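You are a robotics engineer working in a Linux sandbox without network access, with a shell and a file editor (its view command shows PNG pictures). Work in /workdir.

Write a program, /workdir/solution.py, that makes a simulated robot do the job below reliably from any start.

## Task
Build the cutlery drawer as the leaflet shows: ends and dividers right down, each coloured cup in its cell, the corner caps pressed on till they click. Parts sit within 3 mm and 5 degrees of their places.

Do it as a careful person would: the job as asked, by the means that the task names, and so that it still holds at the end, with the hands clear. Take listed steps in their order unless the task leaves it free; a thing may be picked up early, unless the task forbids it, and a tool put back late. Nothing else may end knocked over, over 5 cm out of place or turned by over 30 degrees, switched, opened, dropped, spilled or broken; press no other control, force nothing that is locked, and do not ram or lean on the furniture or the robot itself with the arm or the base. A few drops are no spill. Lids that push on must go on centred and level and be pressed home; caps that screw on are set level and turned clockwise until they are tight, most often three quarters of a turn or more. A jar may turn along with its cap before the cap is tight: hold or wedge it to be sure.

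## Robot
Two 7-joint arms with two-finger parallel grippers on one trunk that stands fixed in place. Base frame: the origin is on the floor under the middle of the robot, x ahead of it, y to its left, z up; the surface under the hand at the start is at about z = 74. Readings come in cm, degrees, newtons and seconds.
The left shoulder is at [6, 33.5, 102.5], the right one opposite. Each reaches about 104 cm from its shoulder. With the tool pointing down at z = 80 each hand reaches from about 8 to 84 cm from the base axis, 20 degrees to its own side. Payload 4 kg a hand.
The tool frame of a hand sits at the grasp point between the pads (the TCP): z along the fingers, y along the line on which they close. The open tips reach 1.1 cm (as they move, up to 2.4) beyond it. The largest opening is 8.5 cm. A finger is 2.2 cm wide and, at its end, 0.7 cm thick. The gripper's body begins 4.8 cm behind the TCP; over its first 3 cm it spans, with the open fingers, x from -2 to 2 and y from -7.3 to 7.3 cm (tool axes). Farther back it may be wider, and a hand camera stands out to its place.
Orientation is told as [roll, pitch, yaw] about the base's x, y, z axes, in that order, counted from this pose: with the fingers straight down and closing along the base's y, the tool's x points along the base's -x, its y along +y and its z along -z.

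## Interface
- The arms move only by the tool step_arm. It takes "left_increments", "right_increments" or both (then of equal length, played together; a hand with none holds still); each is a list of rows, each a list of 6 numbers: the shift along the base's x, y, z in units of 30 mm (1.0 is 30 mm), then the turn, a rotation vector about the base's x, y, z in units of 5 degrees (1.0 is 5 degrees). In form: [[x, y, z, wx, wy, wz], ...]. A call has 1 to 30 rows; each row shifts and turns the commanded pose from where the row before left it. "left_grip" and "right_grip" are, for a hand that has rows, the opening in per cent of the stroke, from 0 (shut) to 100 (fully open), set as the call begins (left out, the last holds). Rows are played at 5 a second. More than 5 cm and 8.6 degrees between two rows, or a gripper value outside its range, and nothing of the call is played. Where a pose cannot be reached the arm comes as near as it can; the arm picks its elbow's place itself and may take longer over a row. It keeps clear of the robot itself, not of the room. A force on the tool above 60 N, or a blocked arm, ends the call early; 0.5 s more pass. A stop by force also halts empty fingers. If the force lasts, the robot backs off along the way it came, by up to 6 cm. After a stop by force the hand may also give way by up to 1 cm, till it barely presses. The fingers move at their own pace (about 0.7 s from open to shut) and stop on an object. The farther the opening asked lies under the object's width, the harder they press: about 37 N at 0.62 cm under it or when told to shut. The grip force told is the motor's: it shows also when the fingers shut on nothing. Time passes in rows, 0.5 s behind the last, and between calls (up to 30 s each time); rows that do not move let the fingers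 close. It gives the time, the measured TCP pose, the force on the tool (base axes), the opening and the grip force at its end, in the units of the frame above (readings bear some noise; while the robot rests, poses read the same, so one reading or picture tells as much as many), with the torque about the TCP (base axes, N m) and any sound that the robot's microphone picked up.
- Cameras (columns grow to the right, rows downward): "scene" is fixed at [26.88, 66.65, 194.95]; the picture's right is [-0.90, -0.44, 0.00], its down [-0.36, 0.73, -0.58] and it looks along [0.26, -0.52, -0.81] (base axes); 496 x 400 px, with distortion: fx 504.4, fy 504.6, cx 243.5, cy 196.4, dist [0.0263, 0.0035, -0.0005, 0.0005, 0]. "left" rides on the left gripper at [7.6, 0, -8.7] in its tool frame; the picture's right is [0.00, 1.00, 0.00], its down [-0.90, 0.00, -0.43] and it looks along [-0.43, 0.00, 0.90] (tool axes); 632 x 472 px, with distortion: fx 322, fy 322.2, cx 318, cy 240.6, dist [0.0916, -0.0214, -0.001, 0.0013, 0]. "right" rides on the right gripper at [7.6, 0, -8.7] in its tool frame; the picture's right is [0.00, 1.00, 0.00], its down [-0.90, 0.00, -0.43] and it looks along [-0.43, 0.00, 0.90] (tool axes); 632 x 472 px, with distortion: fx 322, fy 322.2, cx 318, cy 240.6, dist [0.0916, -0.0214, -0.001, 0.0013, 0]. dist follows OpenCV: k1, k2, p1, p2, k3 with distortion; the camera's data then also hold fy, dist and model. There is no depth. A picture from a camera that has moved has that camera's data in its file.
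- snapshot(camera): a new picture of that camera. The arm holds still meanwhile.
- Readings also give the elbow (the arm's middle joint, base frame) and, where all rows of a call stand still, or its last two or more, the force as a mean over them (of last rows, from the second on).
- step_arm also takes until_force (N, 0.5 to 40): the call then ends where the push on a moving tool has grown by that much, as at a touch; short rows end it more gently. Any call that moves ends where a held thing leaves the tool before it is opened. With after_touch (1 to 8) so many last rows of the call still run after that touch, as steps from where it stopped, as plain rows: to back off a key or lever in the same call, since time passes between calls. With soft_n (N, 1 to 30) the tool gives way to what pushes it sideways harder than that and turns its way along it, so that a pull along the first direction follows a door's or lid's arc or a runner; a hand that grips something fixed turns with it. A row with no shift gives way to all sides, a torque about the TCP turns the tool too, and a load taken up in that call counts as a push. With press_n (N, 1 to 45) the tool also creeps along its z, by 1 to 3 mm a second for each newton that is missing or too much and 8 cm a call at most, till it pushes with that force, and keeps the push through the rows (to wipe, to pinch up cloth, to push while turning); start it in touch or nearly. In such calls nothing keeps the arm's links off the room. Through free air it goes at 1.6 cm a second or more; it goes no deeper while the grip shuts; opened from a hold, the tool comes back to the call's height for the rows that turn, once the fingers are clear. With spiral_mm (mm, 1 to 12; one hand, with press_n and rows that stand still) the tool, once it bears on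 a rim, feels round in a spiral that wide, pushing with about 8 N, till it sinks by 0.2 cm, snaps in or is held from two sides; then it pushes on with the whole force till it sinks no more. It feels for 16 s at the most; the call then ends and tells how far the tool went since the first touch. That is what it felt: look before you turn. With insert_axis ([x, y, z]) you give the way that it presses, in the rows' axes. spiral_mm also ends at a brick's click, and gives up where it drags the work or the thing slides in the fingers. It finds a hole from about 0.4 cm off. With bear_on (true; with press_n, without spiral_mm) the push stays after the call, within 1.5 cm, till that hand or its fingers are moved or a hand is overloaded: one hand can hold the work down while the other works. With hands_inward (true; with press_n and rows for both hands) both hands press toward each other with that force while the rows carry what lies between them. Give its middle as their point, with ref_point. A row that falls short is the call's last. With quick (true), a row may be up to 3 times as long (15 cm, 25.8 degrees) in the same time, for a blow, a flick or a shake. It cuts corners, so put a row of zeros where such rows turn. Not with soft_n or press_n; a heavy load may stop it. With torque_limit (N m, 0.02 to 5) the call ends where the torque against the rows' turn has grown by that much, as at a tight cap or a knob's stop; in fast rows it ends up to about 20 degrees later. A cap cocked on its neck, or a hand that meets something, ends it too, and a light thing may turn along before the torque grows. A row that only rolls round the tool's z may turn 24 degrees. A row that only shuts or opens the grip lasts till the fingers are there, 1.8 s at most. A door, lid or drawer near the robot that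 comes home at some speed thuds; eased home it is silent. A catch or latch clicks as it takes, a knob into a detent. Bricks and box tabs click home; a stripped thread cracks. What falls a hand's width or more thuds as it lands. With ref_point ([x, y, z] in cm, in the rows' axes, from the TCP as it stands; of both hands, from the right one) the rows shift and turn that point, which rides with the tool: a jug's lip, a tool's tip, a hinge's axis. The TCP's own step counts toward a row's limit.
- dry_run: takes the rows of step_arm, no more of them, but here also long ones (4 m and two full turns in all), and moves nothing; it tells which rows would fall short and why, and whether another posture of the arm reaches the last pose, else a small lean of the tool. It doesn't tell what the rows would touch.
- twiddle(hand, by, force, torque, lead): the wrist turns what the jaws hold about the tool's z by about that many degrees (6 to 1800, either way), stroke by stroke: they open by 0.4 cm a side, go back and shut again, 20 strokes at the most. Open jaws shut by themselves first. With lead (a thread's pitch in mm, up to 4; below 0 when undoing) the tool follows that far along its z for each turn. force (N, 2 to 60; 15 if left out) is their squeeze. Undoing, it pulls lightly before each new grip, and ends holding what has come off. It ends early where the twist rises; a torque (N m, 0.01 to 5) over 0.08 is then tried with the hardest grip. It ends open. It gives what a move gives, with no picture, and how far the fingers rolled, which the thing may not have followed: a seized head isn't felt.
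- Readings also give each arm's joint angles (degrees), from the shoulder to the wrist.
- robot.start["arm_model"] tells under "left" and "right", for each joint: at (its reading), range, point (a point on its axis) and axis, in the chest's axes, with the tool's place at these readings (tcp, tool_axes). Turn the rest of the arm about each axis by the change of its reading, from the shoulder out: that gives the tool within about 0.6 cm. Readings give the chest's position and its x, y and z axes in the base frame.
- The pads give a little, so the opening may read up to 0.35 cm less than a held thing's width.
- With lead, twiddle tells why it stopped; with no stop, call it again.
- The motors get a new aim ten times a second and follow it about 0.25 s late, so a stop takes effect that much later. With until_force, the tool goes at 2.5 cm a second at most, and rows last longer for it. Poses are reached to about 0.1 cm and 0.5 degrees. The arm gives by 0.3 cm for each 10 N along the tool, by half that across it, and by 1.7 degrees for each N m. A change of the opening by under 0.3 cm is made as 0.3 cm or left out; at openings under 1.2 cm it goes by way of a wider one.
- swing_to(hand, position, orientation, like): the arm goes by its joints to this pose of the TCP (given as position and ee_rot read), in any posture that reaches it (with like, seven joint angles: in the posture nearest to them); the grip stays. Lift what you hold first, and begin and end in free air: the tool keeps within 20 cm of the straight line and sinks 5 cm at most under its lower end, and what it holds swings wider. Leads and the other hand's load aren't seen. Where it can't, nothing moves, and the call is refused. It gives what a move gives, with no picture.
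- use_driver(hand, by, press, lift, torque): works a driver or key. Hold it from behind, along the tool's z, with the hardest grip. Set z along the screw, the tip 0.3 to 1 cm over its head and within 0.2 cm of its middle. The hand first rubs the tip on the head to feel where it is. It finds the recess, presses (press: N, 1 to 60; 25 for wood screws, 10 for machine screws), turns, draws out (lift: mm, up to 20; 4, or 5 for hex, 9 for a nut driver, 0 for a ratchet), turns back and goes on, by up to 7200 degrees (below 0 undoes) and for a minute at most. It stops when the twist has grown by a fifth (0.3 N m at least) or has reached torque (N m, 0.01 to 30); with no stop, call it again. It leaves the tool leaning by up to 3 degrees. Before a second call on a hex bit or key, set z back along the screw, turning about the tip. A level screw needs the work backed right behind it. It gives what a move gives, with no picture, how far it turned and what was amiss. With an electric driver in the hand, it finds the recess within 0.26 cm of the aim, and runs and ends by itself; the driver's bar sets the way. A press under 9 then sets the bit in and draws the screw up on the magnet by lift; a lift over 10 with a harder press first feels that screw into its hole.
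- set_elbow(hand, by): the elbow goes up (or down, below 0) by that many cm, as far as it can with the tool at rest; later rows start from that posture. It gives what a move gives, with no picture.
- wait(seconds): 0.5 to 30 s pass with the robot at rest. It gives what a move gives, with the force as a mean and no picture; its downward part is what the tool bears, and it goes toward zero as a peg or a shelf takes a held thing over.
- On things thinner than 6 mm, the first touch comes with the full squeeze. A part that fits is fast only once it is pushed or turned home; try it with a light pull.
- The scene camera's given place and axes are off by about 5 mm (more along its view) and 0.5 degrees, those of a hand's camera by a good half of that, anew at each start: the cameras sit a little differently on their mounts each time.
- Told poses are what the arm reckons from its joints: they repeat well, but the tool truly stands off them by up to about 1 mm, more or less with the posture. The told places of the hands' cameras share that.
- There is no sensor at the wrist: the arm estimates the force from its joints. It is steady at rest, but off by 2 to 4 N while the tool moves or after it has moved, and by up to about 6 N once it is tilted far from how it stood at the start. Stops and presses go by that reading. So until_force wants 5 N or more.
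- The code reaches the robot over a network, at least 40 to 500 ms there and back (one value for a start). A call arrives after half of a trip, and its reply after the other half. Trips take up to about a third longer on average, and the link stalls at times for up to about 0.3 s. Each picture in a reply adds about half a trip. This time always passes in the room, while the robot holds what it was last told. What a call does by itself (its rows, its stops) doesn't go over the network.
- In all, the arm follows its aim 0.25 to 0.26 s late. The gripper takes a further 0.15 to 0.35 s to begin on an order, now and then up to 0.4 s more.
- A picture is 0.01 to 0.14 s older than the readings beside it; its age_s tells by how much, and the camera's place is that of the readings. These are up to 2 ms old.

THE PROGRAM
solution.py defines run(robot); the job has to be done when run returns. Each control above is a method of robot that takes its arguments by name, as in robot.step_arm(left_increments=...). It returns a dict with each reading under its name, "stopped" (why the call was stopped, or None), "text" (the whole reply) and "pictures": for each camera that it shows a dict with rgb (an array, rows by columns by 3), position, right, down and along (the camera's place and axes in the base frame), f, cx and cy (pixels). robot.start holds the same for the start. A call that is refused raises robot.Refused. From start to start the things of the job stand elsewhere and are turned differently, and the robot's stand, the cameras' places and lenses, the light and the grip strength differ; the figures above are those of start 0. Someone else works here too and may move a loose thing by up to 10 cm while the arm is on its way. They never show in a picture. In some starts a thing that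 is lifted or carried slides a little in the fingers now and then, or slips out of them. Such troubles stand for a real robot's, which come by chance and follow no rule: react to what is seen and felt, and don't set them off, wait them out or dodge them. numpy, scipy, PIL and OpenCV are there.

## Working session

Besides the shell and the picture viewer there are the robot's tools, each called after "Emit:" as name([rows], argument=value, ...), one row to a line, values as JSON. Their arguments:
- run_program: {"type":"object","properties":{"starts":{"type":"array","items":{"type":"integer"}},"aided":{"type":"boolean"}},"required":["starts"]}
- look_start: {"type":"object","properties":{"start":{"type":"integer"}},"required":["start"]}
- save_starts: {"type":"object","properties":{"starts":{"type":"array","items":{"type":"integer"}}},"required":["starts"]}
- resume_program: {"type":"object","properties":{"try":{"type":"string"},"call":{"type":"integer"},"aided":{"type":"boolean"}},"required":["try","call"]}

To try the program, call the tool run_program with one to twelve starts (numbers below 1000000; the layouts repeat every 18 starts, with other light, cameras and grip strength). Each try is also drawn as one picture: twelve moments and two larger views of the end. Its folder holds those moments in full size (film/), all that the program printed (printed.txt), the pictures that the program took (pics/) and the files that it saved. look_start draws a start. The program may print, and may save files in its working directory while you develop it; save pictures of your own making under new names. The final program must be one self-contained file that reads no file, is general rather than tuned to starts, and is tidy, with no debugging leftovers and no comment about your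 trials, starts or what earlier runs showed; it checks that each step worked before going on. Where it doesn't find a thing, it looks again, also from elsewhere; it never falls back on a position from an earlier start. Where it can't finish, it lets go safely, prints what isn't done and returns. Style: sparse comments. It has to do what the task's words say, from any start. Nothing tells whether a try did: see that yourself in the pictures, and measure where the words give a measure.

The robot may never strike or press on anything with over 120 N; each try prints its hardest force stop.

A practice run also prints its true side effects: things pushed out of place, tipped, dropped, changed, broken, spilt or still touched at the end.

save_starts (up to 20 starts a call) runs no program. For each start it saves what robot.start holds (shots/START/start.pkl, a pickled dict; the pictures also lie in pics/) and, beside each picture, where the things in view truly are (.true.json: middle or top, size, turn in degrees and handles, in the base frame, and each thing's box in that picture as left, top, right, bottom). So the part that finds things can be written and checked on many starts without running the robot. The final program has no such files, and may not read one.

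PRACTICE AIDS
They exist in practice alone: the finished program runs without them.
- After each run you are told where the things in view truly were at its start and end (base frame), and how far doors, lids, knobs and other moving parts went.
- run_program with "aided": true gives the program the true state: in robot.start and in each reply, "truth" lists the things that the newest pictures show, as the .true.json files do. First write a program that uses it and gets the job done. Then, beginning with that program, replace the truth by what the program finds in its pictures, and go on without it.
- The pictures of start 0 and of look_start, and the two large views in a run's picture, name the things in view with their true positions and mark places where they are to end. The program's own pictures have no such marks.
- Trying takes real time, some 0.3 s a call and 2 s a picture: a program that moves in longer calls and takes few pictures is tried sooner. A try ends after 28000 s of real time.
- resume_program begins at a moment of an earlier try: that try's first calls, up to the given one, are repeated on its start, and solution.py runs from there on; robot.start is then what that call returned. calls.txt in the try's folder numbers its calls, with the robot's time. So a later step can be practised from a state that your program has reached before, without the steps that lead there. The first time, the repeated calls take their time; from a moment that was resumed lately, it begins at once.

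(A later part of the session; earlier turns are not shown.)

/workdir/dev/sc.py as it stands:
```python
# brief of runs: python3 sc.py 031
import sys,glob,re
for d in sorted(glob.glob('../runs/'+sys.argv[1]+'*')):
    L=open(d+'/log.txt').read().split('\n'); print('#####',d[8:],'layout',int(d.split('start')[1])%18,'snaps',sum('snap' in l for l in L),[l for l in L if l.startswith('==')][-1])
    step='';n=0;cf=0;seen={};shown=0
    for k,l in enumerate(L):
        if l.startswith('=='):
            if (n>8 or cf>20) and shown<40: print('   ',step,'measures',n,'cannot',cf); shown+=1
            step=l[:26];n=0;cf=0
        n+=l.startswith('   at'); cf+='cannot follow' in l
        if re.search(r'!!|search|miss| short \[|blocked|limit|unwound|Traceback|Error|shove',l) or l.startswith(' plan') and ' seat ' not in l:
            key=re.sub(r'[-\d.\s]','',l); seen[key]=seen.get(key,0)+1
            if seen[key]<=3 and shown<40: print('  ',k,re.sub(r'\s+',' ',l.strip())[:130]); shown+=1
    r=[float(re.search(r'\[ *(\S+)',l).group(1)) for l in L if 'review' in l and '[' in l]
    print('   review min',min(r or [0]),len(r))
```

Emit:
run_program(starts=[140,150,151,152,153,154,155,156,157,158,159,160])

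```text
start 140: the program ran to its end; ended at 1516 s after 620 calls; force stops 0; side effects: none; picture: runs/065_start140/film.png
truly, at the start (base frame, cm): drawer shell middle [68.2, 0.0, 78.1], turned 97.0 degrees; drawer back middle [72.3, -29.3, 77.3], turned -101.0 degrees; cutlery drawer front middle [76.0, 29.8, 78.6], turned -87.0 degrees; cross divider middle [59.7, -40.1, 77.2], turned -19.0 degrees; long divider middle [43.1, -10.2, 77.2], turned -80.0 degrees; cross divider middle [58.3, -44.3, 77.2], turned -19.0 degrees; long divider middle [47.5, -9.4, 77.2], turned -80.0 degrees; drawer cup middle [57.0, 31.6, 77.3], turned -47.0 degrees; drawer cup middle [71.6, 47.4, 77.3], turned -134.0 degrees; drawer cup middle [52.1, 42.9, 77.3], turned 97.0 degrees; corner cap middle [47.8, 27.4, 74.6], turned -77.0 degrees; corner cap middle [43.8, 22.4, 74.6], turned -153.0 degrees; corner cap middle [58.7, -24.7, 74.6], turned 143.0 degrees; corner cap middle [52.6, -31.5, 74.6], turned -67.0 degrees; short stand middle [59.0, -42.2, 75.0], turned -19.0 degrees; long stand middle [45.3, -9.8, 75.0], turned -80.0 degrees
truly, at the end (base frame, cm): drawer shell middle [67.9, 0.0, 78.1], turned 96.0 degrees; drawer back middle [65.8, 18.5, 78.1], turned -84.0 degrees; cutlery drawer front middle [70.4, -21.4, 79.4], turned 96.0 degrees; cross divider middle [66.6, 11.9, 77.5], turned -174.0 degrees; long divider middle [71.1, 0.4, 77.6], turned 97.0 degrees; cross divider middle [67.3, 5.5, 77.5], turned 6.0 degrees; long divider middle [64.7, -0.3, 77.5], turned 96.0 degrees; drawer cup middle [72.6, 15.8, 78.1], turned 7.0 degrees; drawer cup middle [66.1, 14.9, 78.1], turned -84.0 degrees; drawer cup middle [59.9, 14.3, 78.1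], turned 96.0 degrees; corner cap middle [55.8, 17.3, 82.2], turned 33.0 degrees; corner cap middle [75.9, 19.6, 82.2], turned -53.0 degrees; corner cap middle [60.0, -19.6, 82.2], turned 144.0 degrees; corner cap middle [80.1, -17.4, 82.2], turned -82.0 degrees; long stand middle [45.3, -9.8, 75.0], turned -80.0 degrees
Trying again with the front: the place of the front is out of reach.
Trying again with the yellow cup: the yellow cup is not where it was.

start 150: the program ran to its end; ended at 1222 s after 543 calls; force stops 0; side effects: none; picture: runs/065_start150/film.png
truly, at the start (base frame, cm): drawer shell middle [68.0, 4.1, 78.1], turned -90.0 degrees; drawer back middle [69.0, -23.0, 77.3], turned -78.0 degrees; cutlery drawer front middle [74.5, 30.8, 78.6], turned 88.0 degrees; cross divider middle [60.9, -33.5, 77.2], turned -5.0 degrees; long divider middle [47.7, -7.3, 77.2], turned -91.0 degrees; cross divider middle [60.5, -37.9, 77.2], turned -5.0 degrees; long divider middle [52.2, -7.4, 77.2], turned -91.0 degrees; drawer cup middle [64.0, 40.5, 77.3], turned 156.0 degrees; drawer cup middle [80.9, 41.3, 77.3], turned -137.0 degrees; drawer cup middle [51.7, 38.8, 77.3], turned -169.0 degrees; corner cap middle [45.3, 33.3, 74.6], turned -23.0 degrees; corner cap middle [57.6, 31.2, 74.6], turned 51.0 degrees; corner cap middle [43.3, -27.5, 74.6], turned 171.0 degrees; corner cap middle [46.9, -32.8, 74.6], turned 178.0 degrees; short stand middle [60.7, -35.7, 75.0], turned -5.0 degrees; long stand middle [49.9, -7.4, 75.0], turned -91.0 degrees
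truly, at the end (base frame, cm): drawer shell middle [68.0, 4.1, 78.1], turned -89.0 degrees; drawer back middle [68.1, -14.5, 78.1], turned 91.0 degrees; cutlery drawer front middle [67.7, 25.6, 79.4], turned -89.0 degrees; cross divider middle [68.1, -7.8, 77.5], turned 1.0 degrees; long divider middle [71.2, 4.1, 77.5], turned -89.0 degrees; cross divider middle [68.0, -1.4, 77.5], turned 1.0 degrees; long divider middle [64.7, 4.1, 77.6], turned -89.0 degrees; drawer cup middle [61.8, -11.1, 78.1], turned 90.0 degrees; drawer cup middle [68.2, -10.9, 78.1], turned -179.0 degrees; drawer cup middle [74.6, -10.9, 78.1], turned -89.0 degrees; corner cap middle [57.7, 22.6, 82.2], turned 69.0 degrees; corner cap middle [77.9, 22.8, 82.2], turned 10.0 degrees; corner cap middle [58.1, -14.6, 82.2], turned -139.0 degrees; corner cap middle [78.3, -14.4, 82.2], turned -72.0 degrees; long stand middle [49.9, -7.4, 75.0], turned -91.0 degrees

start 151: the program ran to its end; ended at 1239 s after 525 calls; force stops 0; side effects: none; picture: runs/065_start151/film.png
truly, at the start (base frame, cm): drawer shell middle [57.3, -0.1, 78.1], turned -103.0 degrees; drawer back middle [63.7, -27.2, 77.3], turned -101.0 degrees; cutlery drawer front middle [46.9, 33.9, 78.6], turned -90.0 degrees; cross divider middle [64.3, -33.9, 77.2], turned 8.0 degrees; long divider middle [33.8, -7.2, 77.2], turned -86.0 degrees; cross divider middle [65.0, -38.4, 77.2], turned 8.0 degrees; long divider middle [38.3, -6.9, 77.2], turned -86.0 degrees; drawer cup middle [55.5, 43.1, 77.3], turned -102.0 degrees; drawer cup middle [77.9, 39.3, 77.3], turned -10.0 degrees; drawer cup middle [36.0, 47.9, 77.3], turned 94.0 degrees; corner cap middle [30.0, 20.8, 74.6], turned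 134.0 degrees; corner cap middle [43.5, 26.2, 74.6], turned -106.0 degrees; corner cap middle [28.0, -18.9, 74.6], turned -137.0 degrees; corner cap middle [36.6, -31.6, 74.6], turned 127.0 degrees; short stand middle [64.7, -36.2, 75.0], turned 8.0 degrees; long stand middle [36.0, -7.1, 75.0], turned -86.0 degrees
truly, at the end (base frame, cm): drawer shell middle [57.2, -0.2, 78.1], turned -102.0 degrees; drawer back middle [53.2, -18.4, 78.1], turned 78.0 degrees; cutlery drawer front middle [61.8, 20.8, 79.4], turned -102.0 degrees; cross divider middle [56.0, -5.5, 77.5], turned -12.0 degrees; long divider middle [54.1, 0.5, 77.5], turned -102.0 degrees; cross divider middle [54.7, -11.8, 77.5], turned -12.0 degrees; long divider middle [60.3, -0.8, 77.5], turned -102.0 degrees; drawer cup middle [47.7, -13.6, 78.1], turned 168.0 degrees; drawer cup middle [53.9, -14.9, 78.1], turned -13.0 degrees; drawer cup middle [60.2, -16.3, 78.1], turned -13.0 degrees; corner cap middle [51.3, 20.2, 82.2], turned 91.0 degrees; corner cap middle [71.0, 15.9, 82.2], turned -47.0 degrees; corner cap middle [43.4, -16.2, 82.2], turned 32.0 degrees; corner cap middle [63.1, -20.5, 82.2], turned 114.0 degrees; long stand middle [36.0, -7.1, 75.0], turned -86.0 degrees

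start 152: the program ran to its end; ended at 1182 s after 573 calls; force stops 0; side effects: none; picture: runs/065_start152/film.png
truly, at the start (base frame, cm): drawer shell middle [57.1, -8.0, 78.1], turned -92.0 degrees; drawer back middle [54.9, -33.3, 77.3], turned -92.0 degrees; cutlery drawer front middle [56.1, 21.2, 78.6], turned -104.0 degrees; cross divider middle [58.4, -38.4, 77.2], turned -8.0 degrees; long divider middle [33.3, -5.5, 77.2], turned -92.0 degrees; cross divider middle [57.8, -42.9, 77.2], turned -8.0 degrees; long divider middle [37.8, -5.7, 77.2], turned -92.0 degrees; drawer cup middle [50.1, 44.7, 77.3], turned 117.0 degrees; drawer cup middle [61.6, 33.1, 77.3], turned -82.0 degrees; drawer cup middle [40.6, 33.9, 77.3], turned -116.0 degrees; corner cap middle [40.4, 23.8, 74.6], turned -152.0 degrees; corner cap middle [30.2, 19.7, 74.6], turned 170.0 degrees; corner cap middle [34.1, -34.6, 74.6], turned 43.0 degrees; corner cap middle [41.6, -43.6, 74.6], turned -22.0 degrees; long stand middle [35.6, -5.6, 75.0], turned -92.0 degrees; short stand middle [58.1, -40.7, 75.0], turned -8.0 degrees
truly, at the end (base frame, cm): drawer shell middle [57.0, -8.2, 78.1], turned -92.0 degrees; drawer back middle [56.5, -26.8, 78.1], turned 88.0 degrees; cutlery drawer front middle [57.7, 13.3, 79.4], turned -92.0 degrees; cross divider middle [56.9, -13.7, 77.5], turned -2.0 degrees; long divider middle [53.9, -8.1, 77.5], turned -92.0 degrees; cross divider middle [56.7, -20.1, 77.5], turned -2.0 degrees; long divider middle [60.3, -8.2, 77.5], turned -92.0 degrees; drawer cup middle [50.2, -23.1, 78.1], turned 88.0 degrees; drawer cup middle [56.6, -23.3, 78.1], turned -92.0 degrees; drawer cup middle [62.9, -23.5,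 78.1], turned -92.0 degrees; corner cap middle [67.7, 10.1, 82.2], turned -70.0 degrees; corner cap middle [47.5, 10.7, 82.2], turned -138.0 degrees; corner cap middle [46.4, -26.5, 82.2], turned 96.0 degrees; corner cap middle [66.6, -27.1, 82.2], turned -81.0 degrees; long stand middle [35.6, -5.6, 75.0], turned -92.0 degrees; short stand middle [58.1, -40.7, 75.0], turned -8.0 degrees
Trying again with the yellow cup: the yellow cup slipped out.

start 153: the program ran to its end; ended at 1448 s after 695 calls; force stops 0; side effects: none; picture: runs/065_start153/film.png
truly, at the start (base frame, cm): drawer shell middle [71.9, -1.2, 78.1], turned 100.0 degrees; drawer back middle [72.0, -30.6, 77.3], turned -72.0 degrees; cutlery drawer front middle [63.7, 26.1, 78.6], turned -88.0 degrees; cross divider middle [70.8, -41.1, 77.2], turned -6.0 degrees; long divider middle [49.0, -4.8, 77.2], turned -87.0 degrees; cross divider middle [70.4, -45.6, 77.2], turned -6.0 degrees; long divider middle [53.5, -4.5, 77.2], turned -87.0 degrees; drawer cup middle [81.6, 33.1, 77.3], turned 85.0 degrees; drawer cup middle [68.7, 46.3, 77.3], turned 116.0 degrees; drawer cup middle [59.4, 38.8, 77.3], turned 131.0 degrees; corner cap middle [49.1, 36.2, 74.6], turned 80.0 degrees; corner cap middle [53.2, 17.0, 74.6], turned 74.0 degrees; corner cap middle [54.9, -38.6, 74.6], turned -105.0 degrees; corner cap middle [46.8, -39.8, 74.6], turned 24.0 degrees; long stand middle [51.2, -4.6, 75.0], turned -87.0 degrees; short stand middle [70.6, -43.4, 75.0], turned -6.0 degrees
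truly, at the end (base frame, cm): drawer shell middle [71.9, -1.1, 78.1], turned 100.0 degrees; drawer back middle [68.5, 17.2, 78.1], turned -80.0 degrees; cutlery drawer front middle [75.8, -22.3, 79.4], turned 100.0 degrees; cross divider middle [70.9, 4.3, 77.5], turned 10.0 degrees; long divider middle [68.7, -1.7, 77.5], turned 100.0 degrees; cross divider middle [69.7, 10.5, 77.5], turned 10.0 degrees; long divider middle [75.0, -0.6, 77.5], turned 100.0 degrees; drawer cup middle [75.3, 14.7, 78.1], turned 100.0 degrees; drawer cup middle [69.1, 13.8, 78.1], turned 10.0 degrees; drawer cup middle [62.9, 12.6, 78.1], turned 11.0 degrees; corner cap middle [78.5, 19.0, 82.2], turned -5.0 degrees; corner cap middle [58.6, 15.3, 82.2], turned 158.0 degrees; corner cap middle [65.4, -21.3, 82.2], turned 147.0 degrees; corner cap middle [85.2, -17.6, 82.2], turned -160.0 degrees; long stand middle [51.2, -4.6, 75.0], turned -87.0 degrees
Trying again with a corner cap: the corner cap is not where it was.

start 154: the program ran to its end; ended at 1525 s after 683 calls; force stops 0; side effects: none; picture: runs/065_start154/film.png
truly, at the start (base frame, cm): drawer shell middle [67.7, -1.8, 78.1], turned 85.0 degrees; drawer back middle [70.1, -32.0, 77.3], turned -98.0 degrees; cutlery drawer front middle [73.0, 26.5, 78.6], turned 83.0 degrees; cross divider middle [65.3, -39.8, 77.2], turned 3.0 degrees; long divider middle [45.6, -5.3, 77.2], turned -94.0 degrees; cross divider middle [65.6, -44.3, 77.2], turned 3.0 degrees; long divider middle [50.1, -5.5, 77.2], turned -94.0 degrees; drawer cup middle [72.2, 36.2, 77.3], turned -76.0 degrees; drawer cup middle [79.5, 49.1, 77.3], turned 6.0 degrees; drawer cup middle [53.8, 37.5, 77.3],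 turned -92.0 degrees; corner cap middle [46.8, 16.1, 74.6], turned 4.0 degrees; corner cap middle [49.8, 20.4, 74.6], turned 16.0 degrees; corner cap middle [53.5, -29.5, 74.6], turned 146.0 degrees; corner cap middle [46.9, -26.9, 74.6], turned 55.0 degrees; long stand middle [47.9, -5.4, 75.0], turned -94.0 degrees; short stand middle [65.4, -42.1, 75.0], turned 3.0 degrees
truly, at the end (base frame, cm): drawer shell middle [67.6, -1.9, 78.1], turned 85.0 degrees; drawer back middle [69.1, 16.7, 78.1], turned -95.0 degrees; cutlery drawer front middle [65.8, -23.3, 79.4], turned 85.0 degrees; cross divider middle [68.1, 3.6, 77.5], turned -5.0 degrees; long divider middle [70.8, -2.1, 77.6], turned 85.0 degrees; cross divider middle [68.6, 10.0, 77.5], turned -5.0 degrees; long divider middle [64.4, -1.6, 77.5], turned 85.0 degrees; drawer cup middle [75.3, 12.7, 78.1], turned -95.0 degrees; drawer cup middle [68.9, 13.2, 78.1], turned -95.0 degrees; drawer cup middle [62.4, 13.8, 78.1], turned 175.0 degrees; corner cap middle [79.2, 15.8, 82.2], turned 88.0 degrees; corner cap middle [59.1, 17.5, 82.2], turned 72.0 degrees; corner cap middle [56.0, -19.5, 82.2], turned -158.0 degrees; corner cap middle [76.1, -21.2, 82.2], turned -105.0 degrees; long stand middle [47.9, -5.4, 75.0], turned -94.0 degrees
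Trying again with the front: the front is not where it was.
Trying again with a long divider: the long divider slipped out.

start 155: the program ran to its end; ended at 1196 s after 558 calls; force stops 0; side effects: none; picture: runs/065_start155/film.png
truly, at the start (base frame, cm): drawer shell middle [76.8, -1.5, 78.1], turned -100.0 degrees; drawer back middle [77.1, -27.5, 77.3], turned -92.0 degrees; cutlery drawer front middle [75.2, 30.3, 78.6], turned -89.0 degrees; cross divider middle [70.1, -35.3, 77.2], turned -27.0 degrees; long divider middle [50.7, -1.4, 77.2], turned -95.0 degrees; cross divider middle [68.0, -39.3, 77.2], turned -27.0 degrees; long divider middle [55.1, -1.8, 77.2], turned -95.0 degrees; drawer cup middle [69.1, 46.1, 77.3], turned -72.0 degrees; drawer cup middle [79.9, 41.3, 77.3], turned -104.0 degrees; drawer cup middle [57.0, 39.3, 77.3], turned 37.0 degrees; corner cap middle [50.8, 27.4, 74.6], turned -22.0 degrees; corner cap middle [56.9, 28.0, 74.6], turned 153.0 degrees; corner cap middle [53.8, -24.0, 74.6], turned -8.0 degrees; corner cap middle [54.4, -42.3, 74.6], turned 85.0 degrees; long stand middle [52.9, -1.6, 75.0], turned -95.0 degrees
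truly, at the end (base frame, cm): drawer shell middle [76.9, -1.4, 78.1], turned -100.0 degrees; drawer back middle [73.8, -19.8, 78.1], turned 80.0 degrees; cutlery drawer front middle [80.5, 19.8, 79.4], turned -100.0 degrees; cross divider middle [74.9, -13.2, 77.5], turned -10.0 degrees; long divider middle [73.7, -0.9, 77.5], turned -100.0 degrees; cross divider middle [76.0, -6.8, 77.5], turned -10.0 degrees; long divider middle [80.0, -1.9, 77.5], turned -100.0 degrees; drawer cup middle [68.1, -15.2, 78.1], turned -11.0 degrees; drawer cup middle [74.3, -16.4, 78.1], turned 170.0 degrees; drawer cup middle [80.7, -17.4, 78.1], turned -9.0 degrees; corner cap middle [70.0, 18.6, 82.2], turned 99.0 degrees; corner cap middle [90.0, 15.2, 82.2], turned -84.0 degrees; corner cap middle [83.8, -21.4, 82.2], turned 63.0 degrees; corner cap middle [63.8, -18.1, 82.2], turned 156.0 degrees; long stand middle [52.9, -1.6, 75.0], turned -95.0 degrees; short stand middle [69.0, -37.3, 75.0], turned -27.0 degrees
Trying again with the yellow cup: the yellow cup is not where it was.

start 156: the program ran to its end; ended at 1194 s after 547 calls; force stops 0; side effects: none; picture: runs/065_start156/film.png
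truly, at the start (base frame, cm): drawer shell middle [67.8, -5.6, 78.1], turned -79.0 degrees; drawer back middle [67.6, -31.0, 77.3], turned -90.0 degrees; cutlery drawer front middle [59.8, 27.5, 78.6], turned -85.0 degrees; cross divider middle [73.5, -38.5, 77.2], turned 19.0 degrees; long divider middle [45.3, 0.8, 77.2], turned -91.0 degrees; cross divider middle [74.9, -42.8, 77.2], turned 19.0 degrees; long divider middle [49.8, 0.7, 77.2], turned -91.0 degrees; drawer cup middle [61.0, 36.5, 77.3], turned -90.0 degrees; drawer cup middle [74.1, 45.4, 77.3], turned -157.0 degrees; drawer cup middle [46.8, 38.8, 77.3], turned 170.0 degrees; corner cap middle [41.4, 24.7, 74.6], turned 52.0 degrees; corner cap middle [40.4, 18.6, 74.6], turned -134.0 degrees; corner cap middle [54.4, -34.6, 74.6], turned 11.0 degrees; corner cap middle [58.7, -37.8, 74.6], turned 13.0 degrees; long stand middle [47.6, 0.8, 75.0], turned -91.0 degrees; short stand middle [74.2, -40.7, 75.0], turned 19.0 degrees
truly, at the end (base frame, cm): drawer shell middle [67.9, -5.6, 78.1], turned -79.0 degrees; drawer back middle [71.6, -23.8, 78.1], turned 101.0 degrees; cutlery drawer front middle [63.7, 15.5, 79.4], turned -79.0 degrees; cross divider middle [70.3, -17.2, 77.6], turned 11.0 degrees; long divider middle [64.8, -6.2, 77.5], turned -79.0 degrees; cross divider middle [69.0, -11.0, 77.5], turned 11.0 degrees; long divider middle [71.1, -5.0, 77.5], turned -79.0 degrees; drawer cup middle [64.5, -21.7, 78.1], turned 101.0 degrees; drawer cup middle [70.9, -20.4, 78.1], turned -170.0 degrees; drawer cup middle [77.1, -19.0, 78.1], turned 101.0 degrees; corner cap middle [54.4, 10.7, 82.2], turned 48.0 degrees; corner cap middle [74.2, 14.6, 82.2], turned -48.0 degrees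; corner cap middle [61.6, -25.8, 82.2], turned -36.0 degrees; corner cap middle [81.4, -21.9, 82.2], turned -34.0 degrees; long stand middle [47.6, 0.8, 75.0], turned -91.0 degrees

start 157: the program ran to its end; ended at 1360 s after 569 calls; force stops 0; side effects: none; picture: runs/065_start157/film.png
truly, at the start (base frame, cm): drawer shell middle [65.6, -7.5, 78.1], turned -93.0 degrees; drawer back middle [69.0, -31.3, 77.3], turned -88.0 degrees; cutlery drawer front middle [69.4, 19.0, 78.6], turned -93.0 degrees; cross divider middle [65.7, -40.7, 77.2], turned 27.0 degrees; long divider middle [40.6, -2.6, 77.2], turned -87.0 degrees; cross divider middle [67.8, -44.7, 77.2], turned 27.0 degrees; long divider middle [45.1, -2.4, 77.2], turned -87.0 degrees; drawer cup middle [59.9, 47.9, 77.3], turned -48.0 degrees; drawer cup middle [68.5, 37.7, 77.3], turned -27.0 degrees; drawer cup middle [52.4, 34.1, 77.3], turned 4.0 degrees; corner cap middle [51.9, 25.1, 74.6], turned 141.0 degrees; corner cap middle [43.0, 26.8, 74.6], turned 140.0 degrees; corner cap middle [42.4, -29.0, 74.6], turned -134.0 degrees; corner cap middle [55.6, -32.7, 74.6], turned 179.0 degrees; long stand middle [42.9, -2.5, 75.0], turned -87.0 degrees; short stand middle [66.8, -42.7, 75.0], turned 27.0 degrees
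truly, at the end (base frame, cm): drawer shell middle [65.7, -7.6, 78.1], turned -93.0 degrees; drawer back middle [64.7, -26.2, 78.1], turned 87.0 degrees; cutlery drawer front middle [66.7, 13.9, 79.4], turned -93.0 degrees; cross divider middle [65.4, -13.1, 77.5], turned -3.0 degrees; long divider middle [62.4, -7.4, 77.5], turned -93.0 degrees; cross divider middle [65.0, -19.4, 77.5], turned -3.0 degrees; long divider middle [68.8, -7.7, 77.5], turned -93.0 degrees; drawer cup middle [58.6, -22.3, 78.1], turned -3.0 degrees; drawer cup middle [65.0, -22.6, 78.1], turned -93.0 degrees; drawer cup middle [71.4, -22.9, 78.1], turned -3.0 degrees; corner cap middle [76.7, 10.5, 82.2], turned -87.0 degrees; corner cap middle [56.5, 11.5, 82.2], turned -102.0 degrees; corner cap middle [54.7, -25.6, 82.2], turned -47.0 degrees; corner cap middle [74.8, -26.7, 82.2], turned 87.0 degrees
Trying again with the back: the back slipped out.

start 158: the program ran to its end; ended at 1329 s after 556 calls; force stops 0; side effects: none; picture: runs/065_start158/film.png
truly, at the start (base frame, cm): drawer shell middle [68.2, 0.1, 78.1], turned 97.0 degrees; drawer back middle [72.3, -29.2, 77.3], turned -101.0 degrees; cutlery drawer front middle [76.0, 29.8, 78.6], turned -87.0 degrees; cross divider middle [59.7, -40.1, 77.2], turned -19.0 degrees; long divider middle [43.1, -10.2, 77.2], turned -80.0 degrees; cross divider middle [58.3, -44.3, 77.2], turned -19.0 degrees; long divider middle [47.5, -9.4, 77.2], turned -80.0 degrees; drawer cup middle [57.0, 31.6, 77.3], turned -46.0 degrees; drawer cup middle [71.6, 47.4, 77.3], turned -134.0 degrees; drawer cup middle [52.1, 42.9, 77.3], turned 97.0 degrees; corner cap middle [47.7, 27.4, 74.6], turned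 -77.0 degrees; corner cap middle [43.8, 22.4, 74.6], turned -153.0 degrees; corner cap middle [58.7, -24.7, 74.6], turned 144.0 degrees; corner cap middle [52.6, -31.5, 74.6], turned -67.0 degrees; long stand middle [45.3, -9.8, 75.0], turned -80.0 degrees; short stand middle [59.0, -42.2, 75.0], turned -19.0 degrees
truly, at the end (base frame, cm): drawer shell middle [68.1, 0.0, 78.1], turned 96.0 degrees; drawer back middle [66.0, 18.5, 78.1], turned -84.0 degrees; cutlery drawer front middle [70.4, -21.4, 79.4], turned 96.0 degrees; cross divider middle [66.7, 11.8, 77.5], turned -174.0 degrees; long divider middle [71.2, 0.3, 77.5], turned 96.0 degrees; cross divider middle [67.4, 5.4, 77.5], turned 6.0 degrees; long divider middle [64.9, -0.4, 77.5], turned 96.0 degrees; drawer cup middle [72.8, 15.7, 78.1], turned 5.0 degrees; drawer cup middle [66.3, 15.1, 78.1], turned -174.0 degrees; drawer cup middle [60.0, 14.3, 78.1], turned -174.0 degrees; corner cap middle [56.0, 17.3, 82.2], turned -55.0 degrees; corner cap middle [76.1, 19.6, 82.2], turned 114.0 degrees; corner cap middle [60.1, -19.6, 82.2], turned -16.0 degrees; corner cap middle [80.2, -17.4, 82.2], turned -162.0 degrees; long stand middle [45.2, -9.8, 75.0], turned -80.0 degrees

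start 159: the program ran to its end; ended at 1471 s after 594 calls; force stops 0; side effects: none; picture: runs/065_start159/film.png
truly, at the start (base frame, cm): drawer shell middle [73.2, -4.6, 78.1], turned -94.0 degrees; drawer back middle [75.7, -31.3, 77.3], turned -91.0 degrees; cutlery drawer front middle [75.9, 22.0, 78.6], turned 92.0 degrees; cross divider middle [66.8, -39.7, 77.2], turned -15.0 degrees; long divider middle [49.3, -6.2, 77.2], turned -91.0 degrees; cross divider middle [65.6, -44.1, 77.2], turned -15.0 degrees; long divider middle [53.8, -6.3, 77.2], turned -91.0 degrees; drawer cup middle [72.4, 40.9, 77.3], turned 38.0 degrees; drawer cup middle [89.9, 35.3, 77.3], turned 154.0 degrees; drawer cup middle [55.5, 46.1, 77.3], turned -122.0 degrees; corner cap middle [51.5, 39.1, 74.6], turned -158.0 degrees; corner cap middle [55.5, 29.3, 74.6], turned 65.0 degrees; corner cap middle [52.2, -27.7, 74.6], turned 44.0 degrees; corner cap middle [58.8, -29.7, 74.6], turned 108.0 degrees; short stand middle [66.2, -41.9, 75.0], turned -15.0 degrees; long stand middle [51.5, -6.2, 75.0], turned -91.0 degrees
truly, at the end (base frame, cm): drawer shell middle [73.3, -4.6, 78.1], turned -94.0 degrees; drawer back middle [71.9, -23.2, 78.1], turned 86.0 degrees; cutlery drawer front middle [74.8, 16.8, 79.4], turned -94.0 degrees; cross divider middle [72.9, -10.1, 77.5], turned -4.0 degrees; long divider middle [70.0, -4.4, 77.5], turned -94.0 degrees; cross divider middle [72.4, -16.5, 77.5], turned -4.0 degrees; long divider middle [76.5, -4.8, 77.5], turned -94.0 degrees; drawer cup middle [65.9, -19.3, 78.1], turned 86.0 degrees; drawer cup middle [72.3, -19.8, 78.1], turned 86.0 degrees; drawer cup middle [78.5, -20.2, 78.1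], turned 86.0 degrees; corner cap middle [64.5, 14.6, 82.2], turned 171.0 degrees; corner cap middle [84.7, 13.2, 82.2], turned 163.0 degrees; corner cap middle [61.9, -22.5, 82.2], turned 101.0 degrees; corner cap middle [82.0, -23.9, 82.2], turned -176.0 degrees; long stand middle [51.5, -6.2, 75.0], turned -91.0 degrees; short stand middle [66.2, -41.9, 75.0], turned -15.0 degrees
Trying again with the yellow cup: the yellow cup is not where it was.

start 160: the program ran to its end; ended at 1311 s after 549 calls; force stops 0; side effects: none; picture: runs/065_start160/film.png
truly, at the start (base frame, cm): drawer shell middle [67.2, -7.3, 78.1], turned -86.0 degrees; drawer back middle [62.1, -31.7, 77.3], turned -92.0 degrees; cutlery drawer front middle [64.2, 20.2, 78.6], turned -96.0 degrees; cross divider middle [61.5, -37.9, 77.2], turned -8.0 degrees; long divider middle [43.9, -9.3, 77.2], turned -85.0 degrees; cross divider middle [60.9, -42.4, 77.2], turned -8.0 degrees; long divider middle [48.4, -8.9, 77.2], turned -85.0 degrees; drawer cup middle [49.9, 32.9, 77.3], turned 64.0 degrees; drawer cup middle [78.9, 36.4, 77.3], turned 31.0 degrees; drawer cup middle [46.5, 46.1, 77.3], turned 120.0 degrees; corner cap middle [40.3, 27.0, 74.6], turned 161.0 degrees; corner cap middle [44.0, 17.1, 74.6], turned -145.0 degrees; corner cap middle [39.1, -32.9, 74.6], turned -172.0 degrees; corner cap middle [45.8, -40.1, 74.6], turned -77.0 degrees; long stand middle [46.2, -9.1, 75.0], turned -85.0 degrees; short stand middle [61.2, -40.1, 75.0], turned -8.0 degrees
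truly, at the end (base frame, cm): drawer shell middle [67.2, -7.5, 78.1], turned -86.0 degrees; drawer back middle [68.4, -26.0, 78.1], turned 94.0 degrees; cutlery drawer front middle [65.8, 14.0, 79.4], turned -86.0 degrees; cross divider middle [67.5, -12.9, 77.5], turned 4.0 degrees; long divider middle [64.0, -7.7, 77.5], turned -86.0 degrees; cross divider middle [67.9, -19.3, 77.5], turned 4.0 degrees; long divider middle [70.4, -7.2, 77.5], turned -86.0 degrees; drawer cup middle [61.9, -22.9, 78.1], turned 94.0 degrees; drawer cup middle [68.1, -22.6, 78.1], turned 4.0 degrees; drawer cup middle [74.6, -22.1, 78.1], turned -86.0 degrees; corner cap middle [55.9, 10.5, 82.2], turned 155.0 degrees; corner cap middle [76.1, 11.8, 82.2], turned 2.0 degrees; corner cap middle [58.3, -26.7, 82.2], turned -147.0 degrees; corner cap middle [78.5, -25.4, 82.2], turned -163.0 degrees; long stand middle [46.2, -9.1, 75.0], turned -85.0 degrees; short stand middle [61.2, -40.1, 75.0], turned -8.0 degrees
```

```bash
cd /workdir/dev; python3 sc.py 065; grep "^plan" ../runs/065*/log.txt | cut -c9-90; grep -h "carry" ../runs/065*/log.txt | cut -c1-90
```

```text
##### 065_start140 layout 14 snaps 4 == 14 a corner cap clock 1373.7 cpu 351 mem 228 263
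   40 plan the front 9.49 left table 1.6 [68. 40. 74.]
   56 !! the place of the front is out of reach
   58 plan the front 9.75 left table 1.6 [76. 36. 74.]
    == 2 the front clock 264.7 measures 14 cannot 0
   214 !! the yellow cup is not where it was
   216 search 146 5 yellow cup 0.86 [68.85 38.46 77.31] 136.41 0.01
   review min 23.8 13
##### 065_start150 layout 6 snaps 4 == 12 a corner cap clock 1081.9 cpu 295 mem 227 262
   40 plan the front 5.72 left table 1.6 [48. 20. 74.]
   review min 19.42 13
##### 065_start151 layout 7 snaps 4 == 12 a corner cap clock 1083.6 cpu 292 mem 185 263
   review min 22.44 13
##### 065_start152 layout 8 snaps 4 == 13 a corner cap clock 1041.2 cpu 320 mem 195 262
   179 !! the yellow cup slipped out
   181 search 124 5 yellow cup 0.84 [64.75 27.11 77.32] 105.61 0.01
   244 unwound left [-58.3 21.1 -3.2 89.1 1.2 69.8 9.7]
   review min 21.72 13
##### 065_start153 layout 9 snaps 4 == 13 a corner cap clock 1237.6 cpu 311 mem 192 263
   40 plan the front 6.77 left table 1.6 [56. 28. 74.]
   238 !! the corner cap is not where it was
   240 search 159 5 corner cap 0.91 [48.42 45.23 74.73] -4.89 0.0
   407 unwound left [-58.9 21. -3.9 89.2 1.4 69.6 9.6]
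   review min 23.88 13
##### 065_start154 layout 10 snaps 4 == 14 a corner cap clock 1356.2 cpu 553 mem 226 261
   43 !! the front is not where it was
   45 search 32 5 front 0.91 [66.41 24.4 78.54] 83.52 0.04
    == 2 the front clock 172.8 measures 9 cannot 0
   83 unwound left [-59.3 21.4 -4.7 88.8 1.8 70. 9.5]
   130 !! the long divider slipped out
   132 search 90 6 long divider 0.89 [50.12 -5.56 77.23] -93.53 0.28
    == 6 a long divider clock  measures 19 cannot 0
   397 unwound left [-58.7 21.2 -3.8 88.8 1.7 70. 9.5]
   review min 19.26 13
##### 065_start155 layout 11 snaps 4 == 13 a corner cap clock 1068.9 cpu 303 mem 223 258
   20 plan the back 6.33 right table 1.2 [ 68. -28. 74.]
   172 !! the yellow cup is not where it was
   174 search 122 5 yellow cup 0.8 [76.9 36.74 77.31] 165.99 0.01
   review min 15.92 13
##### 065_start156 layout 12 snaps 4 == 12 a corner cap clock 1052.3 cpu 292 mem 193 263
   20 plan the back 5.53 right table 1.2 [ 56. -28. 74.]
   review min 12.44 13
##### 065_start157 layout 13 snaps 4 == 14 the teal cup clock 1337.8 cpu 397 mem 230 260
   20 plan the back 5.37 right table 1.2 [ 48. -32. 74.]
   27 !! the back slipped out
   29 search 18 5 back 0.83 [ 50.43 -31.87 74.58] -152.36 90.01
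   30 plan the back 17.04 right air 6.7 [44. 12. 90.]
   review min -21.08 13
##### 065_start158 layout 14 snaps 4 == 12 a corner cap clock 1187.6 cpu 310 mem 196 262
   40 plan the front 9.61 left table 1.6 [68. 40. 74.]
   review min 8.42 13
##### 065_start159 layout 15 snaps 4 == 13 a corner cap clock 1328.1 cpu 308 mem 224 258
   20 plan the back 6.05 right table 1.2 [ 72. -32. 74.]
   48 plan the front 5.29 left table 1.6 [68. 32. 74.]
   160 plan the teal cup 4.44 left table 5.6 [52. 20. 74.]
   188 !! the yellow cup is not where it was
   190 search 128 5 yellow cup 0.9 [81.2 34.21 77.31] 153.44 0.01
   review min 21.21 13
##### 065_start160 layout 16 snaps 4 == 12 a corner cap clock 1201.4 cpu 293 mem 193 263
   20 plan the back 8.84 right table 1.2 [ 56. -32. 74.]
   159 plan the teal cup 5.28 left table 5.6 [56. 24. 74.]
   review min -2.32 13
065_start140/log.txt:plan ('teal', 'yellow', 'red') 80.2 0.0
065_start150/log.txt:plan ('teal', 'yellow', 'red') 80.81 0.0
065_start151/log.txt:plan ('teal', 'yellow', 'red') 112.12 0.0
065_start152/log.txt:plan ('teal', 'yellow', 'red') 144.49 0.0
065_start153/log.txt:plan ('teal', 'yellow', 'red') 78.49 0.0
065_start154/log.txt:plan ('teal', 'yellow', 'red') 79.67 0.0
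065_start155/log.txt:plan ('teal', 'yellow', 'red') 78.24 0.0
065_start156/log.txt:plan ('teal', 'yellow', 'red') 52.73 0.0
065_start157/log.txt:plan ('teal', 'yellow', 'red') 81.07 0.0
065_start158/log.txt:plan ('teal', 'yellow', 'red') 78.91 0.0
065_start159/log.txt:plan ('teal', 'yellow', 'red') 51.0 0.0
065_start160/log.txt:plan ('teal', 'yellow', 'red') 91.62 0.0
    carry 205.22 205.22 0 0 0 0.24
    carry 176.46 176.46 0 0 0 0.38
    carry 180.21 180.21 0 0 0 0.22
    carry 187.13 187.13 0 0 0 0.31
    carry 186.98 186.98 0 0 0 0.17
    carry -181.54 -181.54 0 0 0 0.21
    carry 205.12 205.12 0 0 0 0.18
    carry 176.38 176.38 0 0 0 0.14
    carry 172.02 172.02 0 0 0 0.14
```

```bash
cd /workdir/dev; ls; wc -l src/*.py; cat fin.py; cat mk.sh
```

```text
b_cap.py
b_one.py
b_press.py
bend.py
c1.py
d1.py
d2.py
d3.py
dbg.py
dbghead.py
e1.py
e10.py
e11.py
e2.py
e3.py
e4.py
e5.py
e6.py
e7.py
e8.py
e9.py
ed1.py
ed10.py
ed11.py
ed12.py
ed13.py
ed14.py
ed15.py
ed2.py
ed3.py
ed4.py
ed5.py
ed6.py
ed7.py
ed8.py
ed9.py
fin.py
final.py
fit0.py
fit8.pkl
geo.py
h1.py
h2.py
h3.py
h4.py
j1.py
keep_solution_061.py
lib0.py
log.txt
m1.py
m2.py
m3.py
m4.py
mk.sh
mont.py
o1.py
o1.txt
o2.py
o2.txt
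o3.txt
o4.txt
off.py
q1.py
q2.py
q3.py
q4.py
q5.py
r1.py
r2.py
r3.py
rep.py
res.py
sc.py
sol_052.py
sol_058.py
src
src_v3
sub.py
sv.py
sv2.py
sv3.py
sv4.py
sv5.py
t1.py
t10.py
t11.py
t12.py
t2.py
t3.py
t4.py
t5.py
t6.py
t7.py
t8.py
t9.py
tail_drop.py
tail_dry.py
tail_inj.py
tail_rake.py
tail_res.py
tail_sw.py
tail_way.py
v1.py
x_core.py
y.py
y2.py
z1.py
z10.py
z11.py
z12.py
z13.py
z14.py
z15.py
z16.py
z17.py
z18.py
z19.py
z2.py
z3.py
z4.py
z5.py
z6.py
z7.py
z8.py
z9.py
    82 src/a_base.py
   204 src/b_shapes.py
   273 src/c_fit.py
   438 src/d_find.py
   372 src/e_arms.py
   268 src/f_plan.py
   632 src/g_job.py
  2269 total
import glob,ast,re
parts=[open(f).read() for f in sorted(glob.glob('src/*.py'))]
s='\n\n\n'.join(p.rstrip('\n') for p in parts)+'\n'
s=''.join(l for l in s.splitlines(True) if not l.rstrip().endswith('# dbg'))
ast.parse(s); assert not re.search('dbg|DEBUG|STATES|pickle|checkpoint',s)
open('final.py','w').write(s)
print(len(s.splitlines()), max(map(len,s.splitlines())))
#!/bin/sh
cd /workdir/dev; (cat src/a_base.py dbghead.py; for f in src/[b-z]_*.py; do echo; echo; cat $f; done; [ -n "$1" ] && cat $1) > ../solution.py; python3 -c "import ast;ast.parse(open('../solution.py').read())"
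```

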